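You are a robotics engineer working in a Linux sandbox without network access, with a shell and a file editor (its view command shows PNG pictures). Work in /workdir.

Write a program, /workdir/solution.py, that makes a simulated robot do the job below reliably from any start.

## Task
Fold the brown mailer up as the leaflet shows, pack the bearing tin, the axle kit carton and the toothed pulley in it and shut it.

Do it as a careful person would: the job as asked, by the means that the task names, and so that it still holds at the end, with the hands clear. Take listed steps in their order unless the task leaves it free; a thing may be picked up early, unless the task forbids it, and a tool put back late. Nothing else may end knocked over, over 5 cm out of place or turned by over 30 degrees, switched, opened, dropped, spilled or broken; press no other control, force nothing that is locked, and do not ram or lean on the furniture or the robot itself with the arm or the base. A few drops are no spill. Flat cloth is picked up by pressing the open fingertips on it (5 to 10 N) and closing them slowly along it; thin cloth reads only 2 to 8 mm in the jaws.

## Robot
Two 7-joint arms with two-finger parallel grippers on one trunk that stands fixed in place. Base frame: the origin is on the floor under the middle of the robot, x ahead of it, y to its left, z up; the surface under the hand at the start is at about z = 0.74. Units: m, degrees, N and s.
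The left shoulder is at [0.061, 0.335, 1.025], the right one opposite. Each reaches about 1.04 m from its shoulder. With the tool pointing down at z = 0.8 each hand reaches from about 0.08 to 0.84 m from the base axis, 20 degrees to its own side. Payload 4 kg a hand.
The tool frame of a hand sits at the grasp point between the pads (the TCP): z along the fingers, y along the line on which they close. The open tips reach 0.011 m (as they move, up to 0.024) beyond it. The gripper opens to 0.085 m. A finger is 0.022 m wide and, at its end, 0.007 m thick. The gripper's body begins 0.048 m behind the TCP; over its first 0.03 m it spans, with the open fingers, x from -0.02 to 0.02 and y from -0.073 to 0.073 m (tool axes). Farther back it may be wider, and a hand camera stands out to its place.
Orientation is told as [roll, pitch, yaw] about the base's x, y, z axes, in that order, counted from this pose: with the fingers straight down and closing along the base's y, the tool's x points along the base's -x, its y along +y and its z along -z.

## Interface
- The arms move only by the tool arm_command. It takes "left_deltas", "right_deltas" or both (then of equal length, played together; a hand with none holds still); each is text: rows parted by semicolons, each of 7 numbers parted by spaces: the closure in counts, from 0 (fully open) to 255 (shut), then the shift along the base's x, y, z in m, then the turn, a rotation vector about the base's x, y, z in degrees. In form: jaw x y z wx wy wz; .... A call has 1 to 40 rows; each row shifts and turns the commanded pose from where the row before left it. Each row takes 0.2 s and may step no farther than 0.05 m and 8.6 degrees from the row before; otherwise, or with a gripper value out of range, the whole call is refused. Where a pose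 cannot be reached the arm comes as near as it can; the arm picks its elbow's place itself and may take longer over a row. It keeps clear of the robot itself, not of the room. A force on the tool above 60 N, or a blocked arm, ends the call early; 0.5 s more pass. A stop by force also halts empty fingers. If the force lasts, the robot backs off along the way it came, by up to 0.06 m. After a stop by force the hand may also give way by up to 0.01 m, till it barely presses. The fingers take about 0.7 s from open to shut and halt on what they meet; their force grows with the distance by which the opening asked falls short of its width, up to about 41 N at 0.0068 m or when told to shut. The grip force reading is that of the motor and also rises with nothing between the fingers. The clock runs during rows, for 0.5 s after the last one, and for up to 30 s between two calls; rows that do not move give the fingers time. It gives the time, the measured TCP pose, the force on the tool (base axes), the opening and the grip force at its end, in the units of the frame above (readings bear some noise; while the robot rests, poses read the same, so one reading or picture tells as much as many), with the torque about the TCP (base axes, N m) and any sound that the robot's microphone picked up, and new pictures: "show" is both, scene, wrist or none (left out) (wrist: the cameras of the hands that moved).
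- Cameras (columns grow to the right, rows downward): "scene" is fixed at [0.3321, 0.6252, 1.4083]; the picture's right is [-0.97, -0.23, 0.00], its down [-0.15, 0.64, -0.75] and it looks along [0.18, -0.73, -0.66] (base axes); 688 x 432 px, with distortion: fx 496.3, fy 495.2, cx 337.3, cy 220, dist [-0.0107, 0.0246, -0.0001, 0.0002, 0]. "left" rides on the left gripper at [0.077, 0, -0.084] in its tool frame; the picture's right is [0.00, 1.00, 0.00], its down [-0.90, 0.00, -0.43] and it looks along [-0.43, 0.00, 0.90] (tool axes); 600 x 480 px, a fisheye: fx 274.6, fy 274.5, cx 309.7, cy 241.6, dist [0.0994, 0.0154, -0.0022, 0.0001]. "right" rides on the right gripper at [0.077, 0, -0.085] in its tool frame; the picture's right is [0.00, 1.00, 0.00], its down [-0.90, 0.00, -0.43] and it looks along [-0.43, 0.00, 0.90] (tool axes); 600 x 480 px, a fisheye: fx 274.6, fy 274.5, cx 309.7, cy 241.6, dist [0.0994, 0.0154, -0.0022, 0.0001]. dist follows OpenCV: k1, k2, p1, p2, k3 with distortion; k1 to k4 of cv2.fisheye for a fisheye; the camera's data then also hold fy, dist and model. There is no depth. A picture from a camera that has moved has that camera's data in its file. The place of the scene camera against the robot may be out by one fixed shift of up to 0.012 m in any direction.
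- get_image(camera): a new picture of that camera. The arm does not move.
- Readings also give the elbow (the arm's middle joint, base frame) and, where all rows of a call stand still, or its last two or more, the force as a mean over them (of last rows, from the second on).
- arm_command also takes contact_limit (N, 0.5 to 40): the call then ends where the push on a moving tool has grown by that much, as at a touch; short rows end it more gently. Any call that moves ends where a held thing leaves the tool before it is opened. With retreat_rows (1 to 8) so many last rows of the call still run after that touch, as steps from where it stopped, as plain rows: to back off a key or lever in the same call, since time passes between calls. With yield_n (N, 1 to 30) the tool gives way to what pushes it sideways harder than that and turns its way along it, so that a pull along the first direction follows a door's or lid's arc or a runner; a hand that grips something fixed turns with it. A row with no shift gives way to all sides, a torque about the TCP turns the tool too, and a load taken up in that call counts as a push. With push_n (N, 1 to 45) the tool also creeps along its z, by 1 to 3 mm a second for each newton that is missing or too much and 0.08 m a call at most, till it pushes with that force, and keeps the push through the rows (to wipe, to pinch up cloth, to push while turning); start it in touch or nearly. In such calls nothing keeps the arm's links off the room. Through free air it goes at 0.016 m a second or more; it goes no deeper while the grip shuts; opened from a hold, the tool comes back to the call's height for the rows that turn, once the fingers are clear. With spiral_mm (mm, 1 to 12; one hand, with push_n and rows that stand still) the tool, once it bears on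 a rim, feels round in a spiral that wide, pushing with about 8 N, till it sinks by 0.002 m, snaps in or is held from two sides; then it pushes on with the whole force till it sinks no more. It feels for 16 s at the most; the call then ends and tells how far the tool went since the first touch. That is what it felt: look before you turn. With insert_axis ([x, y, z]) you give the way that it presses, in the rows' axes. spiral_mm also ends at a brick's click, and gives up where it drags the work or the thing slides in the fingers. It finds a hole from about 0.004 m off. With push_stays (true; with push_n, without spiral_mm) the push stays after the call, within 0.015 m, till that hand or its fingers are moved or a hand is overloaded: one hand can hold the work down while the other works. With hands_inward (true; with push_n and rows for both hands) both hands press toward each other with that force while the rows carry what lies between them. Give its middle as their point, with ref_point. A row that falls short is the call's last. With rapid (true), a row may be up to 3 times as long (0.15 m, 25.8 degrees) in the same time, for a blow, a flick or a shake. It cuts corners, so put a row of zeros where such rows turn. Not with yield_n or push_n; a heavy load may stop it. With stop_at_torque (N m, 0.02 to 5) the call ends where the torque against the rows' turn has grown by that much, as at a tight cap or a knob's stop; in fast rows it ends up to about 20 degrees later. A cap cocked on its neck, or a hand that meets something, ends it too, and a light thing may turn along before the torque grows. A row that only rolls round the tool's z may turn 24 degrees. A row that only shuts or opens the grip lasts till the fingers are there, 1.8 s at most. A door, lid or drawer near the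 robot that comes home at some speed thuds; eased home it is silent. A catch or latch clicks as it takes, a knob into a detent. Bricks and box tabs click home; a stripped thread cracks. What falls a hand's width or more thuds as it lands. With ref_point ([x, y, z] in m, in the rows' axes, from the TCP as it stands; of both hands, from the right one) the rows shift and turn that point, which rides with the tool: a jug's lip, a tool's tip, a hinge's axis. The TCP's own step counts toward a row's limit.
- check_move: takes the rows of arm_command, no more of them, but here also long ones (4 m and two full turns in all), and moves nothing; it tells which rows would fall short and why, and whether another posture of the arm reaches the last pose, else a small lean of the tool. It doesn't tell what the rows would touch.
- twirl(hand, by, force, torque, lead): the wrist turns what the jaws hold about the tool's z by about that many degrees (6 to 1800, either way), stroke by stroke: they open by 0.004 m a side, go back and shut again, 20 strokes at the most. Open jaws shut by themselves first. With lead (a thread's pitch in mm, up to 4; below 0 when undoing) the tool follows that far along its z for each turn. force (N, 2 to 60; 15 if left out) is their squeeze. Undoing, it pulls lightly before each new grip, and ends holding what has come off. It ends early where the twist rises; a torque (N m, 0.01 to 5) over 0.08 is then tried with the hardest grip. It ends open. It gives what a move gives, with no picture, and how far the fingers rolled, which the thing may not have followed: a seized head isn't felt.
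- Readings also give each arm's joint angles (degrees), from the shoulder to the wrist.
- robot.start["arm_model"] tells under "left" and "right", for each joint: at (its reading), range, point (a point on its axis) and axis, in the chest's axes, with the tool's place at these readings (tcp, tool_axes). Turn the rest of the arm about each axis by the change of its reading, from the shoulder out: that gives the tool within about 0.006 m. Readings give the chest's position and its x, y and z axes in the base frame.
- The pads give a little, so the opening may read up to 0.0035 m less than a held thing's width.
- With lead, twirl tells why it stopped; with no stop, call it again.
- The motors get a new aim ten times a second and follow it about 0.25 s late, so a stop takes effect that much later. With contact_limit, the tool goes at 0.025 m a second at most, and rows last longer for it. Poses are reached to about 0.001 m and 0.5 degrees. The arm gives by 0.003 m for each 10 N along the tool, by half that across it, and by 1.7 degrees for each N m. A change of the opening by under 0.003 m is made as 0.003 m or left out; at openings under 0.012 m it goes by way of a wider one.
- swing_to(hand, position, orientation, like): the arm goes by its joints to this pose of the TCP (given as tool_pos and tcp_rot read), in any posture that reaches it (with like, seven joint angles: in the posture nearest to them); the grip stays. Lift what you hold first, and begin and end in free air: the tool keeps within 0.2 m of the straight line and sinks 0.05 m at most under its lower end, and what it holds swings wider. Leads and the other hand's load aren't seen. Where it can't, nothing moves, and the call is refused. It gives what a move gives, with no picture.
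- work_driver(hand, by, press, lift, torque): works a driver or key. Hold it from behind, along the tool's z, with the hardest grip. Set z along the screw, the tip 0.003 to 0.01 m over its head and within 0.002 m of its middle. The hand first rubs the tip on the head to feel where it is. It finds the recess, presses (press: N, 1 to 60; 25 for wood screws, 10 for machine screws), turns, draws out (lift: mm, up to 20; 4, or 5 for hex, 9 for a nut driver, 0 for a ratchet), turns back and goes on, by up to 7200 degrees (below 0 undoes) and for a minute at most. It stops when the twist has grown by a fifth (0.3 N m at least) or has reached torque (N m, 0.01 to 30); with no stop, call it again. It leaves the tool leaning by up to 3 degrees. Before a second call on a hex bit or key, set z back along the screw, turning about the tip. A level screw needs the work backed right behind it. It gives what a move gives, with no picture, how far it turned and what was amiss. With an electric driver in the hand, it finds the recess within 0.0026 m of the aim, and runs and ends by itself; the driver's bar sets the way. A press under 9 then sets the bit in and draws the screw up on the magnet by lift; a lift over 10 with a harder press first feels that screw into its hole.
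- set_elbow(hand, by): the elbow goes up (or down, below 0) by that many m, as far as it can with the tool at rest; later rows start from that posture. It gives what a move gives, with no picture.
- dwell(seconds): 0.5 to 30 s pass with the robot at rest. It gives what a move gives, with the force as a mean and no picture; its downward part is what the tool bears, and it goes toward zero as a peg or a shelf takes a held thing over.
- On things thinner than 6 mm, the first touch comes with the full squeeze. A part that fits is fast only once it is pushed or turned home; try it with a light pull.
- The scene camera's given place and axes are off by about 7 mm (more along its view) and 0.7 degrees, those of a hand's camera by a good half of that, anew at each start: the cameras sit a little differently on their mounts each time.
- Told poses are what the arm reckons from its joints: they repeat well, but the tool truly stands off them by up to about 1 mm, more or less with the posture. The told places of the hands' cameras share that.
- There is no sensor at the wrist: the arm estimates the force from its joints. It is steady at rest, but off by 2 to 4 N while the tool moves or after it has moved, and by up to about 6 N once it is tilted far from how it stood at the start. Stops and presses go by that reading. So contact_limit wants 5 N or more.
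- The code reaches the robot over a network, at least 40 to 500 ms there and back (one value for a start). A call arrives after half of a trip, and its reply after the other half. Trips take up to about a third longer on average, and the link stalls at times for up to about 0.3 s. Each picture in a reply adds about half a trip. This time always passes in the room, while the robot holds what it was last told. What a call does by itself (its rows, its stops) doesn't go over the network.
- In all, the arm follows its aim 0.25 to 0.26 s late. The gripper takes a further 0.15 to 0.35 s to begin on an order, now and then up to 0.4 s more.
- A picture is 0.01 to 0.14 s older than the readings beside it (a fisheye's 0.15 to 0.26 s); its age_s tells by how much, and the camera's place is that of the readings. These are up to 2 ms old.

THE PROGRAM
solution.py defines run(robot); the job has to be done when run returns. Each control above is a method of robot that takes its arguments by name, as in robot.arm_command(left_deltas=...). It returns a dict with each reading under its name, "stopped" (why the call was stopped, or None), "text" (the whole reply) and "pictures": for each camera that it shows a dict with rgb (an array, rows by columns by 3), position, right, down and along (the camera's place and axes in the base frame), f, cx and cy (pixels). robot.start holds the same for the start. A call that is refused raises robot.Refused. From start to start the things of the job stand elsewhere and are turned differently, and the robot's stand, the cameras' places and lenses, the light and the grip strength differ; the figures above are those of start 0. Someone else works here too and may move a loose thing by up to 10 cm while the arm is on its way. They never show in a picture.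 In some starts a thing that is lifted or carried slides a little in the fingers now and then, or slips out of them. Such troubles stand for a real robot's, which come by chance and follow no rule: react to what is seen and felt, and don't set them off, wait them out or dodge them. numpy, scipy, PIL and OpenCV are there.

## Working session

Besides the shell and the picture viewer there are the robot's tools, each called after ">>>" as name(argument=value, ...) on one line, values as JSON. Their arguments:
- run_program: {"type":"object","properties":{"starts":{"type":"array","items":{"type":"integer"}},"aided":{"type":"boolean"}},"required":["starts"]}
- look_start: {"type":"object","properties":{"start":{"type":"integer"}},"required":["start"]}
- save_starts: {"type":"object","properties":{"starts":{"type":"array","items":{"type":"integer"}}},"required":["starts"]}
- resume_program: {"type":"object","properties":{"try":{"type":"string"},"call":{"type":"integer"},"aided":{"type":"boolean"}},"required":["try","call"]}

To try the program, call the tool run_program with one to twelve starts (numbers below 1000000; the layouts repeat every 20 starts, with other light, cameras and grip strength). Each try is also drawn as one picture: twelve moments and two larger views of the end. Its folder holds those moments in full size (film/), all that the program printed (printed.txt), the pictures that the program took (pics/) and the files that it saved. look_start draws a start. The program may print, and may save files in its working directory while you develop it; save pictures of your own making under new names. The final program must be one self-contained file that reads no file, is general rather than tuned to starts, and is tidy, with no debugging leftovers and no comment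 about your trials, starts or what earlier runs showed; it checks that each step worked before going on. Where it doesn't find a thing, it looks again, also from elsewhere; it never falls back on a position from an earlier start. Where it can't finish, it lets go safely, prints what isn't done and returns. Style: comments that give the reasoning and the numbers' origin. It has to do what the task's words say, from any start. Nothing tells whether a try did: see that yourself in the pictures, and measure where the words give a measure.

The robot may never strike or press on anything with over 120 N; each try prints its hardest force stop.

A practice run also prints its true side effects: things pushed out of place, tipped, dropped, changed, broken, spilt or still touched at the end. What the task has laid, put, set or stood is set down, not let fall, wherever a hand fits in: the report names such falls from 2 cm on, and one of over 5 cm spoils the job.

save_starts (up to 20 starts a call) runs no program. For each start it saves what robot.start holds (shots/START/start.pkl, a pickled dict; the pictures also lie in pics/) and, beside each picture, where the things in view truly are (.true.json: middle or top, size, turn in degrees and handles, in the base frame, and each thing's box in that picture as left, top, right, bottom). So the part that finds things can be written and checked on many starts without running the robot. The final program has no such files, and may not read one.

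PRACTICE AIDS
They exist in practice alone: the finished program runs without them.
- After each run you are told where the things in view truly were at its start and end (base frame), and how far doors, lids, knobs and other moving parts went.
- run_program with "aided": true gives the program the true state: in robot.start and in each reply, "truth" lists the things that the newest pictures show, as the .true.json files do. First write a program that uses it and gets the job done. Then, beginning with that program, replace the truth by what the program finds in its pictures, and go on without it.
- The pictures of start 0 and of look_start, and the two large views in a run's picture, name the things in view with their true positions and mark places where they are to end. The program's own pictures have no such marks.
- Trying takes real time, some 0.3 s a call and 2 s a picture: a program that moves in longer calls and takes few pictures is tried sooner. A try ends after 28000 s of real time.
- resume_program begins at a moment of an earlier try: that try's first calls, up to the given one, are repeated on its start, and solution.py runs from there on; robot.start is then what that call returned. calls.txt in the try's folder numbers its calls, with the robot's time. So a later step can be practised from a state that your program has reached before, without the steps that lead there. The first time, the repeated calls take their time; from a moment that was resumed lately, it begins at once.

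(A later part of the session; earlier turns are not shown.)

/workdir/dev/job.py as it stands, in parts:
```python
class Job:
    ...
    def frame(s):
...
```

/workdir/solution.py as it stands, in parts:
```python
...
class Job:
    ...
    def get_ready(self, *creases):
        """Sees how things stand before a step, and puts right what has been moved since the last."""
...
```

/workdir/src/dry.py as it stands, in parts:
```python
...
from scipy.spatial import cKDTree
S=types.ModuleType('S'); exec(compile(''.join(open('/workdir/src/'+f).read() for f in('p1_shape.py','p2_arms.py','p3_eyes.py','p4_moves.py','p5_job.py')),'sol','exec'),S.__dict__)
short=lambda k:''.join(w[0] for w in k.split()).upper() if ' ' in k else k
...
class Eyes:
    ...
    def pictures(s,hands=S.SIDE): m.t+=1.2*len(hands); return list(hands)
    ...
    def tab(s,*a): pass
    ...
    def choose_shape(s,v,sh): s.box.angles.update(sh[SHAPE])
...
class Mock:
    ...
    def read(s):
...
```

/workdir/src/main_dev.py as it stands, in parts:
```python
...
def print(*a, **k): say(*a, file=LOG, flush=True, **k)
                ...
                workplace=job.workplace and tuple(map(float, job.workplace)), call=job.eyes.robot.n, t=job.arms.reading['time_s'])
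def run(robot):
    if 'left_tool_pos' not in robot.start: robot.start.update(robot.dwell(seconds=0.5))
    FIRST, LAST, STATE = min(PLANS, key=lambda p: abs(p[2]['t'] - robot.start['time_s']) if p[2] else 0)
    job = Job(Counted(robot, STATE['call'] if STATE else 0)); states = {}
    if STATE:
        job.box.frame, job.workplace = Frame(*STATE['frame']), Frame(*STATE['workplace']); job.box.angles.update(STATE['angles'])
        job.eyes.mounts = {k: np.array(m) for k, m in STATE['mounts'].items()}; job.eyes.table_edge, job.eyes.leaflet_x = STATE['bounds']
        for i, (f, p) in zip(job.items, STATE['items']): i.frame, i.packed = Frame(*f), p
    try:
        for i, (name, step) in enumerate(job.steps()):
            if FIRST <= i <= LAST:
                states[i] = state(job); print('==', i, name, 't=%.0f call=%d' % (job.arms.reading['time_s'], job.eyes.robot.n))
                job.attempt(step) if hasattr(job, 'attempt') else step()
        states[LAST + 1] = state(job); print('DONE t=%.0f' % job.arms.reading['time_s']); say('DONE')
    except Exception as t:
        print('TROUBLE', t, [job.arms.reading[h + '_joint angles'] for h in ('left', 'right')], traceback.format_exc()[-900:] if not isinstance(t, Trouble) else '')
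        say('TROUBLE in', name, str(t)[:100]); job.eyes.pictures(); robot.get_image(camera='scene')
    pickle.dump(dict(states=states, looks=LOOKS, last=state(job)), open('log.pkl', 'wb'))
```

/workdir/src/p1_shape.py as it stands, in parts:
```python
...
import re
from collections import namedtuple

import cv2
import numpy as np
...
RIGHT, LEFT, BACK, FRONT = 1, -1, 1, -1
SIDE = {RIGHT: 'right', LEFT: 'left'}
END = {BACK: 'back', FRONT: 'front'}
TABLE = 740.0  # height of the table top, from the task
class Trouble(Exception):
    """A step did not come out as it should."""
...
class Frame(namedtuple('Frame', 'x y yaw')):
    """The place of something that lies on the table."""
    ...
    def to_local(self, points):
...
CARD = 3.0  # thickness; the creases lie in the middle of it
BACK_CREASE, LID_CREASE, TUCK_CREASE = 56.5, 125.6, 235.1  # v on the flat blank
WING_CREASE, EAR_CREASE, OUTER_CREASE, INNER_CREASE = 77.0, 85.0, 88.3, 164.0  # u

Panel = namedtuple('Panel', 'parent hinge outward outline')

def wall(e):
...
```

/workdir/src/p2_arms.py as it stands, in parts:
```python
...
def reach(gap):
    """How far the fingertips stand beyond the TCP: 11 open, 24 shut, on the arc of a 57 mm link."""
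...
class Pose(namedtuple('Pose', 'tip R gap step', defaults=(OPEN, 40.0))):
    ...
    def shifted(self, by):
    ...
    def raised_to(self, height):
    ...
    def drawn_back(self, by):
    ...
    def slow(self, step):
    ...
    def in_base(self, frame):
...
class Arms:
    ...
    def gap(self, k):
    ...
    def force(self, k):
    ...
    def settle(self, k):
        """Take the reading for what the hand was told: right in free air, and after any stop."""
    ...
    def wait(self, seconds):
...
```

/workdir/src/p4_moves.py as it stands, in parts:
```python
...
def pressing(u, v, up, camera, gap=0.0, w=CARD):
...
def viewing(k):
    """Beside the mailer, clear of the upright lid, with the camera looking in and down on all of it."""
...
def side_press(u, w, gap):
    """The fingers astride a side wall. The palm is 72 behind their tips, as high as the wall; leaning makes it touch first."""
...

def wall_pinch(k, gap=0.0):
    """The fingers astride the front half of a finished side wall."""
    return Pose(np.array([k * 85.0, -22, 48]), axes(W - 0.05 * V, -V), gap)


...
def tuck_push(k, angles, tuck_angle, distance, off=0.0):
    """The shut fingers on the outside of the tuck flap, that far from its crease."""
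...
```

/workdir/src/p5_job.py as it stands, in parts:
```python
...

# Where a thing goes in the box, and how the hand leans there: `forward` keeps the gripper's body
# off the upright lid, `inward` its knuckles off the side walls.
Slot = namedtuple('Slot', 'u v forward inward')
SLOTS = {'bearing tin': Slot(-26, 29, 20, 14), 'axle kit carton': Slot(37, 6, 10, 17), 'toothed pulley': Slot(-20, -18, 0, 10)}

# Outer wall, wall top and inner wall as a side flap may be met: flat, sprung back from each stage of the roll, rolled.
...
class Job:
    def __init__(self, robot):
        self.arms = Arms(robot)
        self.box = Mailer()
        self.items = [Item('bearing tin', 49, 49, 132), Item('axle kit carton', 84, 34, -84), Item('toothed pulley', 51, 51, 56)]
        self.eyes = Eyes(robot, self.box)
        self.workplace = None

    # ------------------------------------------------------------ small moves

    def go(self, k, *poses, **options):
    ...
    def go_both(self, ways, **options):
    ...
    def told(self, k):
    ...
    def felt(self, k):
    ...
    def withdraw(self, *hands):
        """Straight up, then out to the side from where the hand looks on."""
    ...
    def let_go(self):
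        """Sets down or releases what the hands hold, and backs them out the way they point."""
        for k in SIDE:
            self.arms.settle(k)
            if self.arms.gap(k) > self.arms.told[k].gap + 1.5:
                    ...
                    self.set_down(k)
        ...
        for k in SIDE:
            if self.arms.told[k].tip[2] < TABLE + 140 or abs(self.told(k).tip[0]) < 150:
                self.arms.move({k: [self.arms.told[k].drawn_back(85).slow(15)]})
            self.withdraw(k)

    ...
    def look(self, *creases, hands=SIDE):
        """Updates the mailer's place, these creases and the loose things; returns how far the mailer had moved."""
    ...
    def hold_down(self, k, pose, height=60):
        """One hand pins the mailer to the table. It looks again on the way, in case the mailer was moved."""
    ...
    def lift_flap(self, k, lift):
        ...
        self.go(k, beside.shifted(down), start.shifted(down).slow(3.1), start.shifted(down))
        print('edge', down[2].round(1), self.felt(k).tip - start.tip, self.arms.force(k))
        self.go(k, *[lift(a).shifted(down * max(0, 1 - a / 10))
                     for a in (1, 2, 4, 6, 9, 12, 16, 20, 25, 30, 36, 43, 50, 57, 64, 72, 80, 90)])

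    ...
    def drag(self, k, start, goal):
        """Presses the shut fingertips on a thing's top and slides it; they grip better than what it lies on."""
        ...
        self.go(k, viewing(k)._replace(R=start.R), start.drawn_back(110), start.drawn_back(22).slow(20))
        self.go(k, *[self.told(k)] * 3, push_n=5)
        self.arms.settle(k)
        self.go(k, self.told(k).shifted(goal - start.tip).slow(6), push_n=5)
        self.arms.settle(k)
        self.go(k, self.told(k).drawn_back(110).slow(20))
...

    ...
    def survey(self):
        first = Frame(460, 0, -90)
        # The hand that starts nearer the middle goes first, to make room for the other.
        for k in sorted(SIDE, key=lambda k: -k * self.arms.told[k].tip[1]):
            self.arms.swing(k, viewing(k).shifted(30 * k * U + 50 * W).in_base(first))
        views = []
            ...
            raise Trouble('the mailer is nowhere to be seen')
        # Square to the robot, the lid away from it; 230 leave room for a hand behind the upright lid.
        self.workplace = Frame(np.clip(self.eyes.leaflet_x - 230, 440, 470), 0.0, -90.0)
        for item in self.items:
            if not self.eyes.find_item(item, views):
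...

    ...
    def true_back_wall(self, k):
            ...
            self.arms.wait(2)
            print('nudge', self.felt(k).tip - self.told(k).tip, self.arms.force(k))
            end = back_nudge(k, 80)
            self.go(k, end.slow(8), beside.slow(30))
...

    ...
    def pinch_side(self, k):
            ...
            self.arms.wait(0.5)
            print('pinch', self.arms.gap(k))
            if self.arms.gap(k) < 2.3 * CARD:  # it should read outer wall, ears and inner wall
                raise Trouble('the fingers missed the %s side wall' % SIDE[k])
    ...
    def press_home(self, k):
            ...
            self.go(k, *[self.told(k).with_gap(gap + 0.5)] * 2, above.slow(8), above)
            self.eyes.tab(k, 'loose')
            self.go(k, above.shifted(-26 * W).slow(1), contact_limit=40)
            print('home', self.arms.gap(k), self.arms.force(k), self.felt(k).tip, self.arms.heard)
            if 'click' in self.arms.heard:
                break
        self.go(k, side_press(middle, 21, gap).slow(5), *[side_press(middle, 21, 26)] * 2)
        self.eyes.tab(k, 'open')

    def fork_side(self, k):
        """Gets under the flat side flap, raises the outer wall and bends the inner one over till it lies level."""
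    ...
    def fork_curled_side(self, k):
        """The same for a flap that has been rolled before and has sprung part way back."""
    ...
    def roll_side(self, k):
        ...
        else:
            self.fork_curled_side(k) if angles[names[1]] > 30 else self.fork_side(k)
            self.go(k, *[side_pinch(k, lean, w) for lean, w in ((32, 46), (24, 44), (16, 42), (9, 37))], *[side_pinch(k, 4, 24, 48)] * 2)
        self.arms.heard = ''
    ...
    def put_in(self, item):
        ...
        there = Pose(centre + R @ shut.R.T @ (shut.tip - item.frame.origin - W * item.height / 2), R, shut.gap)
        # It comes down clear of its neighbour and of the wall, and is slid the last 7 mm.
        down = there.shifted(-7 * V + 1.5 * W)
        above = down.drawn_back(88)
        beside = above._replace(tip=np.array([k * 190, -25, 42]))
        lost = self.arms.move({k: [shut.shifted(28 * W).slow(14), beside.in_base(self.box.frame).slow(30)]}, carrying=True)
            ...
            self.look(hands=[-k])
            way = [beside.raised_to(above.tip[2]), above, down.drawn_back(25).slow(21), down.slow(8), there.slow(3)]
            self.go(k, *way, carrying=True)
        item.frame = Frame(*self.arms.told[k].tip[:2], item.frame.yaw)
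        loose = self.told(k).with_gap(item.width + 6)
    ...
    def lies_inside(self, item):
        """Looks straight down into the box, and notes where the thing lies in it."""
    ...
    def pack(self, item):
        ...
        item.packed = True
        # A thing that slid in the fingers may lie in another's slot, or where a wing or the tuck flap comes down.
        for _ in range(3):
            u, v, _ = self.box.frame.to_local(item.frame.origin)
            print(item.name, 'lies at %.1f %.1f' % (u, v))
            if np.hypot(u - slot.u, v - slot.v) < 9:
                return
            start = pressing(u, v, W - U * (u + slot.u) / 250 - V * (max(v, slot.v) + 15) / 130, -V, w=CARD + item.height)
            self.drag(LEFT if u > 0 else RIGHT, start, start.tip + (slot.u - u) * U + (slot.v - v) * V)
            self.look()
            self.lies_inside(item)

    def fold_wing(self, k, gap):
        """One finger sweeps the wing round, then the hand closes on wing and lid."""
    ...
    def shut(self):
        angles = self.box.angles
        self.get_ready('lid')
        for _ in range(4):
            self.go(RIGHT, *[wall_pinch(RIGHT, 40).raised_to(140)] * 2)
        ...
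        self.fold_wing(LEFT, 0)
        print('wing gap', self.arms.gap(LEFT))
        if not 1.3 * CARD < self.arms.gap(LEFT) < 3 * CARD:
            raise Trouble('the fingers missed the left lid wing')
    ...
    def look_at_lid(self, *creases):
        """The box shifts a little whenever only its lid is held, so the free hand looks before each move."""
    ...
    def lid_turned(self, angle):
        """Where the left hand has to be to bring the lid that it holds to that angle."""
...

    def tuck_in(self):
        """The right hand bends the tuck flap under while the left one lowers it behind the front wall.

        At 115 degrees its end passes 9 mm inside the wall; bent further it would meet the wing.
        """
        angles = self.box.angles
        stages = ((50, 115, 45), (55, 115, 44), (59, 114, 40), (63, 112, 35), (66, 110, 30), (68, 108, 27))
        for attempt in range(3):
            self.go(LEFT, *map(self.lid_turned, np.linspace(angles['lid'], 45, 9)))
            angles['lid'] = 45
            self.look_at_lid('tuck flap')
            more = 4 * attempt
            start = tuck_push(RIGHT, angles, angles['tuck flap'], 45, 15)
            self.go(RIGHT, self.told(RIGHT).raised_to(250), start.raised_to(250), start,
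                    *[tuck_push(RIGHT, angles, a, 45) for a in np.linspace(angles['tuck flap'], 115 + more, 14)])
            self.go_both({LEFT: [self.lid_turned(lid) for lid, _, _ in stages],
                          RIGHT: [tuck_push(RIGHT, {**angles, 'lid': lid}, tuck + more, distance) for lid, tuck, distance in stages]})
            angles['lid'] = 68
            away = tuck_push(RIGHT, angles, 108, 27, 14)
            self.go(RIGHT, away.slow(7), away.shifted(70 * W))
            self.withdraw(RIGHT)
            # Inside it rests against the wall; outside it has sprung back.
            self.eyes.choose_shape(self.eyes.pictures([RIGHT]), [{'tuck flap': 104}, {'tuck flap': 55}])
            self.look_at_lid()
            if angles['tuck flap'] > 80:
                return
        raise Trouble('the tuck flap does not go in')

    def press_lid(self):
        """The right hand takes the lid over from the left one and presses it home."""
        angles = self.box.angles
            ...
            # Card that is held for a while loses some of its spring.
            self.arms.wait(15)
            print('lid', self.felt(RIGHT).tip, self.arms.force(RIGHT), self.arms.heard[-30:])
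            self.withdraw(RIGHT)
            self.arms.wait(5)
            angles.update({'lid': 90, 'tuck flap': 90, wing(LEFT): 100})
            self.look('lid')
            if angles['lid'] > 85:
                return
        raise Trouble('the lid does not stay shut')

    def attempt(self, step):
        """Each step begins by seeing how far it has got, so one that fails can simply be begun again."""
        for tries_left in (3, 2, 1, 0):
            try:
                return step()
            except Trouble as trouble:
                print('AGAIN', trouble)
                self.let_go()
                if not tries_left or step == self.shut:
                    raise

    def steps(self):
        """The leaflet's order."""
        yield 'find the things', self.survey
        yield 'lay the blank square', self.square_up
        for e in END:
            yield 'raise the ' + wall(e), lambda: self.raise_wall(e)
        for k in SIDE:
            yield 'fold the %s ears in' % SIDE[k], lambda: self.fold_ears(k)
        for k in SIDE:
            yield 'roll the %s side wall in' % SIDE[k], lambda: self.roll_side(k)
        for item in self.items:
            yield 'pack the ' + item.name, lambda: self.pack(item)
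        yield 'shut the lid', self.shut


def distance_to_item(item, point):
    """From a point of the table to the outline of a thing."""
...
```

```bash
cd /workdir/src; cat sub.py; python3 - <<'P'
import re
p='p5_job.py'; s=open(p).read()
def sub(a,b):
    global s
    assert s.count(a)==1,(s.count(a),a[:60]); s=s.replace(a,b)
sub('''# Where a thing goes in the box, and how the hand leans there: `forward` keeps the gripper's body
# off the upright lid, `inward` its knuckles off the side walls.
Slot = namedtuple('Slot', 'u v forward inward')
SLOTS = {'bearing tin': Slot(-26, 29, 20, 14), 'axle kit carton': Slot(37, 6, 10, 17), 'toothed pulley': Slot(-20, -18, 0, 10)}
''','''# Where a thing goes in the box, the v at which it comes down past the rim, and how the hand leans:
# `forward` keeps the gripper's body off the upright lid, `inward` its knuckles off the side walls.
Slot = namedtuple('Slot', 'u v entry forward inward')
SLOTS = {'bearing tin': Slot(-26, 29, -6, 20, 14), 'axle kit carton': Slot(37, 4, -2, 10, 17),
         'toothed pulley': Slot(-20, -20, -24, 0, 10)}
''')
sub('''        # It comes down clear of its neighbour and of the wall, and is slid the last 7 mm.
        down = there.shifted(-7 * V + 1.5 * W)
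        above = down.drawn_back(88)
''','''        # It comes down clear of its neighbour and of the back wall, and is slid the last 4 mm.
        down, above = there.shifted(-4 * V + 3 * W), there.drawn_back(90)
        above = above.shifted((there.tip[1] - above.tip[1] + slot.entry - slot.v) * V)
''')
sub('''            way = [beside.raised_to(above.tip[2]), above, down.drawn_back(25).slow(21), down.slow(8), there.slow(3)]
            self.go(k, *way, carrying=True)
''','''            low = down.shifted(0.3 * (above.tip - down.tip))
            if not self.go(k, beside.raised_to(above.tip[2]), above, low.slow(21), carrying=True):
                self.go(k, down.slow(5), there.shifted(2 * W).slow(3), there.slow(2), carrying=True, contact_limit=7)
''')
sub('''        self.go(k, *[self.told(k)] * 3, push_n=5)
        self.arms.settle(k)
        self.go(k, self.told(k).shifted(goal - start.tip).slow(6), push_n=5)
''','''        self.go(k, start.drawn_back(-4).slow(3), contact_limit=5)
        self.go(k, *[self.told(k)] * 3, self.told(k).shifted(goal - start.tip).slow(5), push_n=7)
''')
sub('''        self.go(k, side_press(middle, 21, gap).slow(5), *[side_press(middle, 21, 26)] * 2)
        self.eyes.tab(k, 'open')
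''','''        # The tabs click before the wall top is level; with the fingers open it goes down the rest of the way.
        free = side_press(middle, 21, 26)
        self.go(k, side_press(middle, 21, gap).slow(5), free, free)
        if 'click' in self.arms.heard:
            self.go(k, free.shifted(-26 * W).slow(1), contact_limit=35)
            print('home2', self.arms.gap(k), self.arms.force(k), self.felt(k).tip)
            self.go(k, free.slow(8))
''')
sub('''            self.eyes.tab(k, 'loose')
''','')
sub('''            self.fork_curled_side(k) if angles[names[1]] > 30 else self.fork_side(k)
''','''            fork = self.fork_curled_side if angles[names[1]] > 30 else self.fork_side
            fork(k)
''')
a=s.index("        # A thing that slid in the fingers may lie in another's slot"); b=s.index("    def fold_wing")
s=s[:a]+'''        # A thing that slid in the fingers may lie in another's slot, or where a wing or the tuck flap comes down.
        for _ in range(2):
            u, v, _ = self.box.frame.to_local(item.frame.origin)
            print(item.name, 'lies at %.1f %.1f' % (u, v))
            if np.hypot(u - slot.u, v - slot.v) < 9:
                return
            start = pressing(u, v, W - U * (u + slot.u) / 250 - V * (max(v, slot.v) + 15) / 130, -V, w=CARD + item.height)
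            self.drag(LEFT if u > 0 else RIGHT, start, start.tip + (slot.u - u) * U + (slot.v - v) * V)
            self.look()
            self.lies_inside(item)

'''+s[b:]
a=s.index("    def tuck_in"); b=s.index("    def press_lid")
s=s[:a]+'''    def tuck_in(self):
        """The right hand bends the tuck flap under while the left one lowers it behind the front wall.

        At 119 degrees its end passes 14 mm inside the wall. The arms give way by 6 mm, which is 7 degrees more.
        """
        angles = self.box.angles
        stages = ((50, 126, 46), (54, 126, 46), (57, 126, 44), (60, 124, 41), (63, 120, 37))  # lid, tuck flap, fingers from its crease
        for more in (0, 4, 8):
            self.go(LEFT, *map(self.lid_turned, np.linspace(angles['lid'], 45, 9)))
            angles['lid'] = 45
            self.look_at_lid('tuck flap')
            start = tuck_push(RIGHT, angles, angles['tuck flap'], 46, 15)
            self.go(RIGHT, self.told(RIGHT).raised_to(250), start.raised_to(250), start,
                    *[tuck_push(RIGHT, angles, a, 46) for a in np.linspace(angles['tuck flap'], 126 + more, 15)])
            self.go_both({LEFT: [self.lid_turned(lid) for lid, _, _ in stages],
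                          RIGHT: [tuck_push(RIGHT, {**angles, 'lid': lid}, tuck + more, distance) for lid, tuck, distance in stages]})
            angles['lid'] = 63
            away = tuck_push(RIGHT, angles, 103, 34, 12)
            self.go(RIGHT, away.slow(6), away.shifted(70 * W))
            self.go(LEFT, *map(self.lid_turned, (66, 68)))
            angles['lid'] = 68
            self.withdraw(RIGHT)
            # Inside it rests against the wall; outside it has sprung back; on the wall's edge it props the lid up.
            self.eyes.choose_shape(self.eyes.pictures([RIGHT]), [{'tuck flap': 104}, {'tuck flap': 60}])
            self.look_at_lid()
            if angles['tuck flap'] > 80 and angles['lid'] > 64:
                return
        raise Trouble('the tuck flap does not go in')

'''+s[b:]
open(p,'w').write(s)
P
python3 dry.py 0 6 11 "(0,-11)"
```

```text
def sub(f,*pairs):
    s=open(f).read()
    for a,b in pairs:
        assert s.count(a)==1,(a,s.count(a)); s=s.replace(a,b)
    open(f,'w').write(s)
== find the things
== roll the right side wall in
   fork_side<roll_side 20 r RIW=-2/foll@9
   pinch_side<roll_side 2 HANDS=23@0
   pinch_side<roll_side 2 HANDS=28@0
   pinch_side<roll_side 2 r RFE=-1/foll@0 r RBE=-1/link@0
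pinch 9.5
   roll_side 2 l FW=-1/foll@0
   press_home<roll_side 7 r RWT=-1/link@5 r RIW=-1/link@5
   press_home<roll_side 26 r RIW=-1/link@0 r RWT=-2/link@4 r ROW=-1/palm@5 r RFE=-1/palm@8 r FW=-0/body@25
home 11.025882352941176 [0 0 0] [90.   14.   -4.99]  click click click click click click click
   press_home<roll_side 8 r RWT=-2/palm@0 r RIW=-1/link@0 r ROW=-1/palm@2 r RFE=-1/palm@2 r FW=2/body@0
   press_home<roll_side 26 r RWT=-2/palm@13 r RIW=-1/palm@4 r ROW=-0/palm@4 r RFE=-1/palm@8 r FW=0/body@25
home2 26.061176470588236 [0 0 0] [84.   14.   -4.99]
   press_home<roll_side 4 r RWT=-2/palm@0 r RIW=-1/palm@0 r RFE=-1/palm@0 r ROW=-0/palm@0 r FW=3/body@0
   withdraw<roll_side 40 HANDS=25@6
== roll the left side wall in
   fork_side<roll_side 20 l LIW=-2/foll@9
   pinch_side<roll_side 2 HANDS=23@0
   pinch_side<roll_side 2 HANDS=28@0
   pinch_side<roll_side 2 l LFE=-2/foll@0 l LBE=-1/link@0
pinch 9.5
   press_home<roll_side 7 l LWT=-1/link@5 l LIW=-1/link@5
   press_home<roll_side 26 l LIW=-1/link@0 l LWT=-2/link@1 l LOW=-1/palm@5 l LFE=-1/palm@8 l FW=-0/body@25
home 11.025882352941176 [0 0 0] [-90.01  14.    -5.  ]  click click click click click click click
   press_home<roll_side 8 l LWT=-2/palm@0 l LIW=-2/palm@2 l LOW=-1/palm@2 l LFE=-1/palm@2 l FW=2/body@0
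   press_home<roll_side 26 l LWT=-2/palm@13 l LIW=-1/palm@4 l LOW=-0/palm@4 l LFE=-1/palm@8 l FW=0/body@25
home2 26.061176470588236 [0 0 0] [-84.01  14.    -5.  ]
   press_home<roll_side 4 l LWT=-2/palm@0 l LIW=-1/palm@0 l LFE=-1/palm@0 l LOW=-0/palm@0 l FW=3/body@0
   withdraw<roll_side 40 HANDS=24@6
== pack the bearing tin
   put_in<pack 9 l base=3/pad@8 l FW=5/cam@8
   put_in<pack 7 l base=4/pad@0 l FW=5/cam@0
bearing tin lies at -26.0 18.0
bearing tin lies at -26.0 29.0
== pack the axle kit carton
   put_in<pack 9 r base=4/pad@8
   put_in<pack 7 r base=3/pad@0 r RIW=7/link@0 r RWT=7/link@0
axle kit carton lies at 37.0 -7.0
axle kit carton lies at 37.0 4.0
== pack the toothed pulley
   put_in<pack 9 r base=3/pad@8
   put_in<pack 8 r base=4/pad@0
toothed pulley lies at -20.0 -31.0
   drag<pack 9 r FW=6/link@8
   drag<pack 6 r FW=6/link@0
toothed pulley lies at -20.0 -20.0
== shut the lid
   fold_wing<shut 24 l LLW=-1/palm@22
   fold_wing<shut 8 l LLW=-1/palm@2
wing gap 5.2
   fold_wing<shut 24 r RLW=-1/palm@22
   fold_wing<shut 8 r RLW=-1/palm@2
   shut 15 r RLW=-1/palm@0
   tuck_in<shut 32 r TF=-2/link@24
   tuck_in<shut 7 r TF=-1/box@1
   tuck_in<shut 6 r TF=-2/link@0
   press_lid<shut 11 l LOW=7/foll@0 l LWT=7/foll@0
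   press_lid<shut 8 r TF=-2/foll@7
   bear_down<press_lid 5 r TF=-2/foll@0
lid [ 10.  -32.6  82. ] [0 0 0]  click click click click click
   withdraw<press_lid 20 r TF=-2/back@0 r lid=-2/pad@0
time 480.59999999999945
```

```bash
cd /workdir/src
./build.sh 11:11:037_start40; cat >> ../solution.py <<'E'

def _t(self):
    self.get_ready()
    for item, (du, dv) in ((self.items[1], (0, 10)), (self.items[2], (-12, 0))):
        self.lies_inside(item)
        u, v, _ = self.box.frame.to_local(item.frame.origin); print(item.name, u, v)
        start = pressing(u, v, W - U * (2 * u + du) / 250 - V * (max(v, v + dv) + 15) / 130, -V, w=CARD + item.height)
        self.drag(LEFT if u > 0 else RIGHT, start, start.tip + du * U + dv * V)
        self.look(); self.lies_inside(item); print(item.name, self.box.frame.to_local(item.frame.origin))
    Job.shut0(self)
Job.shut0 = Job.shut; Job.shut = _t
E
grep -n "^295 \|^296 " ../runs/037_start40/calls.txt | cut -c1-100
```

```text
295:295 748.9 s arm_command
296:296 750.5 s arm_command037_start40 resume at call 295 748.9
```

>>> resume_program(try="037_start40", call=295, aided=true)

```text
start 40: the program ran to its end; ended at 932 s after 66 calls; force stops 0; side effects: none; picture: runs/038_start40/film.png
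truly, at the start (base frame, m): brown mailer middle [0.5, -0.044, 0.741], turned -119.0 degrees; bearing tin middle [0.429, 0.243, 0.748], turned -124.0 degrees; brown mailer inside top [0.503, -0.046, 0.743], turned -119.0 degrees; axle kit carton middle [0.413, -0.395, 0.748], turned -99.0 degrees; toothed pulley middle [0.521, -0.379, 0.748], turned -81.0 degrees; brown mailer left front ear middle [0.476, 0.096, 0.741], turned to -0.0 degrees (shut 90.0, open 0.0); brown mailer front wall middle [0.421, 0.001, 0.741], turned to 0.0 degrees (shut 90.0, open 0.0); brown mailer left outer wall middle [0.56, 0.063, 0.741], turned to -0.0 degrees (shut 90.0, open 0.0); brown mailer left wall top middle [0.579, 0.096, 0.741], turned to 0.0 degrees (shut 90.0, open 0.0); brown mailer left inner wall middle [0.597, 0.129, 0.741], turned to 0.0 degrees (shut 90.0, open 0.0); brown mailer right front ear middle [0.367, -0.096, 0.741], turned to -0.0 degrees (shut 90.0, open 0.0); brown mailer left back ear middle [0.632, 0.008, 0.741], turned to 0.0 degrees (shut 90.0, open 0.0); brown mailer back wall middle [0.579, -0.089, 0.741], turned to -0.0 degrees (shut 90.0, open 0.0); brown mailer right outer wall middle [0.439, -0.151, 0.741], turned to -0.0 degrees (shut 90.0, open 0.0); brown mailer right wall top middle [0.42, -0.184, 0.741], turned to 0.0 degrees (shut 90.0, open 0.0); brown mailer right back ear middle [0.523, -0.184, 0.741], turned to 0.0 degrees (shut 90.0, open 0.0)
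truly, at the end (base frame, m): brown mailer left wall top middle [0.486, 0.081, 0.81], turned to 92.1 degrees (shut 90.0, open 0.0); brown mailer right wall top middle [0.496, -0.089, 0.811], turned to 83.3 degrees (shut 90.0, open 0.0); brown mailer left outer wall middle [0.486, 0.084, 0.776], turned to 89.6 degrees (shut 90.0, open 0.0); brown mailer right outer wall middle [0.496, -0.092, 0.776], turned to 89.6 degrees (shut 90.0, open 0.0); brown mailer right lid wing middle [0.494, -0.079, 0.79], turned to 93.8 degrees (shut 90.0, open 0.0); brown mailer left lid wing middle [0.486, 0.066, 0.791], turned to 105.8 degrees (shut 90.0, open 0.0); brown mailer right inner wall middle [0.496, -0.085, 0.777], turned to 96.0 degrees (shut 90.0, open 0.0); brown mailer lid middle [0.492, -0.004, 0.816], turned to 83.8 degrees (shut 90.0, open 0.0); brown mailer tuck flap middle [0.437, -0.007, 0.789], turned to 95.4 degrees (shut 90.0, open 0.0); brown mailer front wall middle [0.434, -0.007, 0.776], turned to 89.5 degrees (shut 90.0, open 0.0); brown mailer back wall middle [0.547, -0.001, 0.776], turned to 91.0 degrees (shut 90.0, open 0.0)
truly, parts that move: brown mailer left front ear turns from 90 (shut) to 0 (open) degrees: -0 at the start, -18.5 to 170 on the way, 89.7 at the end; brown mailer front wall turns from 90 (shut) to 0 (open) degrees: 0 at the start, 0 to 142.5 on the way, 89.5 at the end; brown mailer left outer wall turns from 90 (shut) to 0 (open) degrees: -0 at the start, -1.5 to 90.4 on the way, 89.6 at the end; brown mailer left wall top turns from 90 (shut) to 0 (open) degrees: 0 at the start, -0.4 to 99 on the way, 92.1 at the end; brown mailer left inner wall turns from 90 (shut) to 0 (open) degrees: 0 at the start, 0 to 109 on the way,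 87.3 at the end; brown mailer right front ear turns from 90 (shut) to 0 (open) degrees: -0 at the start, -25.7 to 163.5 on the way, 89.5 at the end; brown mailer left back ear turns from 90 (shut) to 0 (open) degrees: 0 at the start, -20.4 to 163.3 on the way, 89.6 at the end; brown mailer back wall turns from 90 (shut) to 0 (open) degrees: -0 at the start, -0.1 to 145.1 on the way, 91 at the end
DONE
```

```bash
cd /workdir; cat runs/038_start40/log.txt | cut -c1-200; grep "drag" runs/038_start40/joints.txt | cut -c1-190; ls runs/038_start40/pics | tail -8
```

```text
== 11 shut the lid t=749 call=295
#298 get_ready<_t 0% (480 -10 -88) err -0.9 -1.8 0.2 BW=89 FW=91 RBE=90 RFE=90/90 ROW=90/90 RWT=90/85 RIW=90/95 LBE=90/90 LFE=90/90 LOW=90/90 LWT=90/92 LIW=90/87
#301 lies_inside<_t axle (479 -52 179) true (480 -51 -2)
axle kit carton 41.97083032021322 -2.529420258798
  #303 STOP drag<_t time_s: 765.6; left_tool_pos: [0.4762, -0.0453, 0.7843]; left_tcp_rot: [-19.0, -8.9, 5.0]; left_wrist_force: [-0.5, 0.7, 0.4]; left_ft_torque: [-0.01, 0.08, 0.33]; left_finger_gap:
#308 _t 0% (484 -11 -87) err -1.6 -1.1 0.5 
#311 lies_inside<_t axle (485 -52 179) true (485 -52 -1)
axle kit carton [41.  -1.6  0. ]
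#314 lies_inside<_t toot (461 13 77) true (461 18 6)
toothed pulley -25.171097420983653 -22.30125417146211
  #316 STOP drag<_t time_s: 795.0; left_tool_pos: [0.4653, 0.1956, 0.8977]; left_tcp_rot: [-0.1, 45.0, 92.7]; left_wrist_force: [-0.6, -0.6, -1.2]; left_ft_torque: [0.09, 0.06, 0.31]; left_finger_gap:
#321 _t 0% (484 -11 -87) err -1.6 -0.9 0.5 RBE=90/90
#324 lies_inside<_t toot (461 26 79) true (461 31 6)
toothed pulley [-37.7 -21.6   0. ]
#326 get_ready<shut 0% (484 -11 -87) err -1.6 -0.9 0.5 
#328 shut<_t 0% (484 -11 -88) err -1.9 -1.0 0.4 FW=91/91
#330 shut<_t 1% (484 -11 -88) err -1.0 -1.4 0.5 BW=89/90
wing gap 6.7
#335 look_at_lid<shut 0% (487 -7 -87) err -0.4 -0.7 0.2 LLW=180/172
#341 look_at_lid<shut 0% (489 -8 -85) err 0.1 -0.0 -0.4 RLW=95/94
#344 look_at_lid<tuck_in 1% (490 -8 -85) err -1.1 -0.3 -0.5 lid=44/44
#351 look_at_lid<tuck_in 0% (490 -9 -85) err -1.2 -0.5 -0.4 lid=69/68 TF=104/105
lid [ 10.3 -38.7  81.6] [ 3.  -0.1  9.3] 
#361 press_lid<shut 0% (490 -5 -87) err -1.2 -1.1 0.4 lid=90 TF=90 LLW=100/106
DONE t=931
302 arm_command drag<_t [ 14  45 -36 104  46  22  99] [ 350  264 1323] [-1  1 -1] [-49  51 -57 105  -6  46  99] [ 268 -578 1293] [2 1 0]
303 arm_command drag<_t [ 16  48 -33 103  48  20  97] [ 358  248 1310] [0 1 0] [-49  51 -57 105  -6  46  99] [ 268 -578 1293] [2 1 0]
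304 arm_command drag<_t [ 15  49 -34 102  48  21  98] [ 365  253 1305] [-3  0  5] [-49  51 -57 105  -6  46  99] [ 268 -578 1293] [2 1 0]
305 arm_command drag<_t [  4  38 -48 104  39  33 106] [ 318  322 1357] [1 0 0] [-49  51 -57 105  -6  46  99] [ 268 -578 1293] [2 1 0]
306 arm_command withdraw<drag [-49  50 -58 111  -7  38  96] [ 261  575 1301] [ 0  0 -2] [-49  51 -57 105  -6  46  99] [ 268 -578 1293] [ 2  0 -1]
315 arm_command drag<_t [-49  49 -59 112  -7  37  95] [ 259  576 1303] [ 0 -1 -1] [  2  55 -53  94  40  46 118] [ 403 -328 1268] [0 0 0]
316 arm_command drag<_t [-50  49 -59 112  -7  37  95] [ 259  576 1303] [-1 -1 -1] [  3  57 -51  94  42  44 116] [ 411 -318 1257] [-1  0  0]
317 arm_command drag<_t [-49  49 -59 112  -7  37  95] [ 259  576 1303] [ 0 -1 -1] [  5  58 -51  93  42  44 116] [ 411 -307 1255] [ 0 -2  6]
318 arm_command drag<_t [-50  50 -59 112  -7  37  95] [ 259  576 1302] [-1 -1 -1] [ -2  49 -59  89  34  57 122] [ 375 -348 1303] [ 1  0 -1]
319 arm_command withdraw<drag [-49  50 -59 112  -7  37  95] [ 259  576 1302] [ 0  0 -2] [-48  52 -57 104  -4  46  99] [ 273 -581 1286] [ 1  0 -1]
399_right.json
399_right.png
400_right.json
400_right.png
410_right.json
410_right.png
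411_left.json
411_left.png
```

View /workdir/runs/038_start40/film.png

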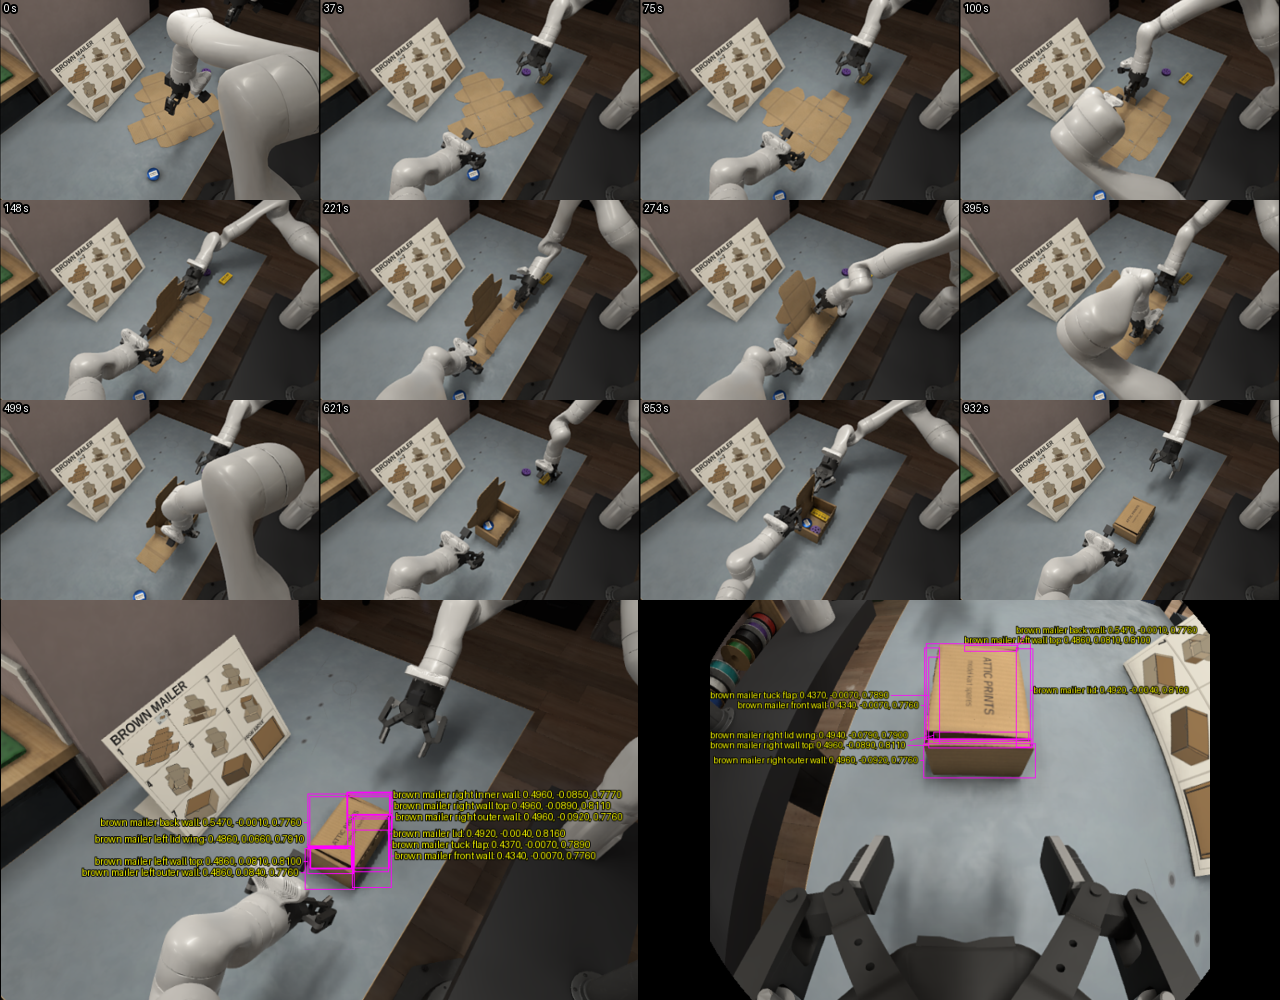

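```bash
cd /workdir/src; python3 - <<'P'
from sub import sub
sub('p4_moves.py', ('''def wall_pinch(k, gap=0.0):''','''def rim_hold(k):
    """The shut fingers on top of a finished side wall, leaning out of the other hand's way."""
    return pressing(k * 80, -22, W + 0.7 * k * U, -V, w=RIM)


def wall_pinch(k, gap=0.0):'''))
sub('p1_shape.py', ('''WING_CREASE, EAR_CREASE, OUTER_CREASE, INNER_CREASE = 77.0, 85.0, 88.3, 164.0  # u
''','''WING_CREASE, EAR_CREASE, OUTER_CREASE, INNER_CREASE = 77.0, 85.0, 88.3, 164.0  # u
RIM = 72.0  # w of the top of the finished box
'''), ('''from collections import namedtuple
''','''from collections import namedtuple
from functools import partial
'''))
sub('p5_job.py',
('''        self.workplace = None

''','''        # Where the folding is done: square to the robot, the lid away from it, well within both arms' reach.
        self.workplace = Frame(460.0, 0.0, -90.0)

'''),
('''        first = Frame(460, 0, -90)
''',''),
('''viewing(k).shifted(30 * k * U + 50 * W).in_base(first))''','''viewing(k).shifted(30 * k * U + 50 * W).in_base(self.workplace))'''),
('''        # Square to the robot, the lid away from it; 230 leave room for a hand behind the upright lid.
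        self.workplace = Frame(np.clip(self.eyes.leaflet_x - 230, 440, 470), 0.0, -90.0)
''','''        # 230 mm to the leaflet leave room for a hand behind the upright lid.
        self.workplace = self.workplace._replace(x=np.clip(self.eyes.leaflet_x - 230, 440, 470))
'''),
('''            if self.arms.told[k].tip[2] < TABLE + 140 or abs(self.told(k).tip[0]) < 150:
''','''            u, _, w = self.workplace.to_local(self.arms.told[k].tip)
            if w < 140 or abs(u) < 150:
'''),
('''        print('edge', down[2].round(1), self.felt(k).tip - start.tip, self.arms.force(k))
''','''        print('edge', down[2].round(1), self.felt(k).tip - start.tip, self.arms.force(k))  # DEV
'''),
('''            print('nudge', self.felt(k).tip - self.told(k).tip, self.arms.force(k))
''',''),
('''            print('pinch', self.arms.gap(k))
''','''            print('pinch', self.arms.gap(k))  # DEV
'''),
('''self.felt(k).tip, self.arms.heard)
''','''self.felt(k).tip, self.arms.heard)  # DEV
'''),
('''            print('home2', self.arms.gap(k), self.arms.force(k), self.felt(k).tip)
''','''            print('home2', self.arms.gap(k), self.arms.force(k), self.felt(k).tip)  # DEV
'''),
('''            print(item.name, 'lies at %.1f %.1f' % (u, v))
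''','''            print(item.name, 'lies at %.1f %.1f' % (u, v))  # DEV
'''),
('''            self.drag(LEFT if u > 0 else RIGHT, start, start.tip + (slot.u - u) * U + (slot.v - v) * V)
            self.look()
''','''            k = LEFT if u > 0 else RIGHT
            self.hold_down(-k, rim_hold(-k), 125)  # else the box slides along
            self.drag(k, start, start.tip + (slot.u - u) * U + (slot.v - v) * V)
            self.withdraw(-k)
            self.look()
'''),
('''        self.get_ready('lid')
''','''        self.get_ready('lid', *map(wing, SIDE))
'''),
('''        print('wing gap', self.arms.gap(LEFT))
''','''        print('wing gap', self.arms.gap(LEFT))  # DEV
'''),
('''            self.arms.wait(15)
            print('lid', self.felt(RIGHT).tip, self.arms.force(RIGHT), self.arms.heard[-30:])
''','''            self.arms.wait(15)
            print('lid', self.felt(RIGHT).tip, self.arms.force(RIGHT))  # DEV
            is_down = self.felt(RIGHT).tip[2] < RIM + 3
'''),
('''            if angles['lid'] > 85:
''','''            if is_down and angles['lid'] > 85:
'''))
s=open('p5_job.py').read()
a=s.index("    def attempt(self, step):"); b=s.index("def distance_to_item")
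s=s[:a]+'''    def attempt(self, step):
        """Each step begins by seeing how far it has got, so one that fails can simply be begun again."""
        for tries in range(4):
            try:
                if tries:
                    self.let_go()
                return step()
            except Trouble as trouble:
                print('AGAIN', trouble)  # DEV
                # A lid that has been bent down leaves the hands no room to take hold of the box anew.
                if tries == 3 or self.box.angles['lid'] > 20:
                    raise

    def steps(self):
        """The leaflet's order."""
        return [('find the things', self.survey),
                ('lay the blank square', self.square_up),
                *[('raise the ' + wall(e), partial(self.raise_wall, e)) for e in END],
                *[('fold the %s ears in' % SIDE[k], partial(self.fold_ears, k)) for k in SIDE],
                *[('roll the %s side wall in' % SIDE[k], partial(self.roll_side, k)) for k in SIDE],
                *[('pack the ' + item.name, partial(self.pack, item)) for item in self.items],
                ('shut the lid', self.shut)]


'''+s[b:]
open('p5_job.py','w').write(s)
open('p6_run.py','w').write('''

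def run(robot):
    job = Job(robot)
    steps = job.steps()
    try:
        while steps:
            job.attempt(steps[0][1])
            del steps[0]
        print('The mailer is folded, packed and shut.')
    except Trouble as trouble:
        print('Stopped: %s. Not done: %s.' % (trouble, ', '.join(name for name, _ in steps)))
        try:
            job.let_go()
        except Trouble as trouble:
            print('The hands could not be drawn clear: %s.' % trouble)
''')
P
python3 dry.py 0 8 10 "(8,-11)"; ./build.sh
```

```text
== find the things
== pack the bearing tin
   put_in<pack 9 l lid=2/box@7 l base=3/pad@8 l FW=5/cam@8
   put_in<pack 7 l lid=2/box@0 l base=4/pad@0 l FW=5/cam@0
bearing tin lies at -18.0 18.0
   drag<pack 23 HANDS=22@22
   drag<pack 9 HANDS=19@8
   drag<pack 6 HANDS=15@5 r lid=-1/box@5
   drag<pack 6 r lid=4/box@0 HANDS=13@0
bearing tin lies at -26.0 29.0
== pack the axle kit carton
   put_in<pack 9 r base=4/pad@8
   put_in<pack 7 r base=3/pad@0 r RIW=7/link@0 r RWT=7/link@0
axle kit carton lies at 45.0 -7.0
   drag<pack 23 HANDS=14@22
   drag<pack 9 HANDS=7@8
   drag<pack 6 HANDS=7@0 l lid=5/box@5
   drag<pack 6 l lid=7/box@0 HANDS=19@0
axle kit carton lies at 37.0 4.0
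== pack the toothed pulley
   put_in<pack 9 r base=3/pad@8
   put_in<pack 8 r base=4/pad@0
toothed pulley lies at -12.0 -31.0
   drag<pack 22 HANDS=24@21
   drag<pack 9 HANDS=22@3 r FW=6/link@8
   drag<pack 6 r FW=6/link@0 HANDS=15@5
   drag<pack 6 HANDS=14@0 r TF=2/box@4 r lid=7/box@1
   withdraw<drag 23 r TF=3/box@0
toothed pulley lies at -20.0 -20.0
time 255.40000000000006
```

```bash
cd /workdir/src; python3 - <<'P'
from sub import sub
sub('p4_moves.py', ('W + 0.7 * k * U, -V, w=RIM)','W + 1.1 * k * U, -V, w=RIM)'))
sub('p5_job.py', ('(max(v, slot.v) + 15) / 130','(max(v, slot.v) + 20) / 115'))
P
python3 dry.py 0 8 10 "(8,-11)" | grep -v put_in; python3 dry.py 0 8 10 "(-14,3)" | grep -v put_in; ./build.sh
```

```text
== find the things
== pack the bearing tin
bearing tin lies at -18.0 18.0
   drag<pack 9 HANDS=20@8
   drag<pack 6 HANDS=13@5
   drag<pack 6 HANDS=22@0
bearing tin lies at -26.0 29.0
== pack the axle kit carton
axle kit carton lies at 45.0 -7.0
   drag<pack 24 HANDS=22@23
   drag<pack 9 HANDS=9@8
   drag<pack 6 HANDS=9@0
   drag<pack 6 HANDS=26@0
axle kit carton lies at 37.0 4.0
== pack the toothed pulley
toothed pulley lies at -12.0 -31.0
   drag<pack 9 r FW=4/link@3 HANDS=24@8
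   drag<pack 6 r FW=4/link@0 HANDS=17@5
   drag<pack 6 HANDS=26@0
toothed pulley lies at -20.0 -20.0
time 255.80000000000004
== find the things
== pack the bearing tin
bearing tin lies at -40.0 32.0
   drag<pack 24 HANDS=20@23
   drag<pack 9 HANDS=9@8 r lid=6/box@8 r FW=6/cam@8
   drag<pack 6 r lid=6/box@0 r FW=6/cam@0 HANDS=9@0
   drag<pack 6 HANDS=29@0
bearing tin lies at -26.0 29.0
== pack the axle kit carton
axle kit carton lies at 23.0 7.0
   drag<pack 9 HANDS=23@8
   drag<pack 6 HANDS=10@5
   drag<pack 6 HANDS=19@0
axle kit carton lies at 37.0 4.0
== pack the toothed pulley
toothed pulley lies at -34.0 -17.0
   drag<pack 23 HANDS=25@22
   drag<pack 9 HANDS=12@8
   drag<pack 6 HANDS=12@0
toothed pulley lies at -20.0 -20.0
time 256.4000000000001
```

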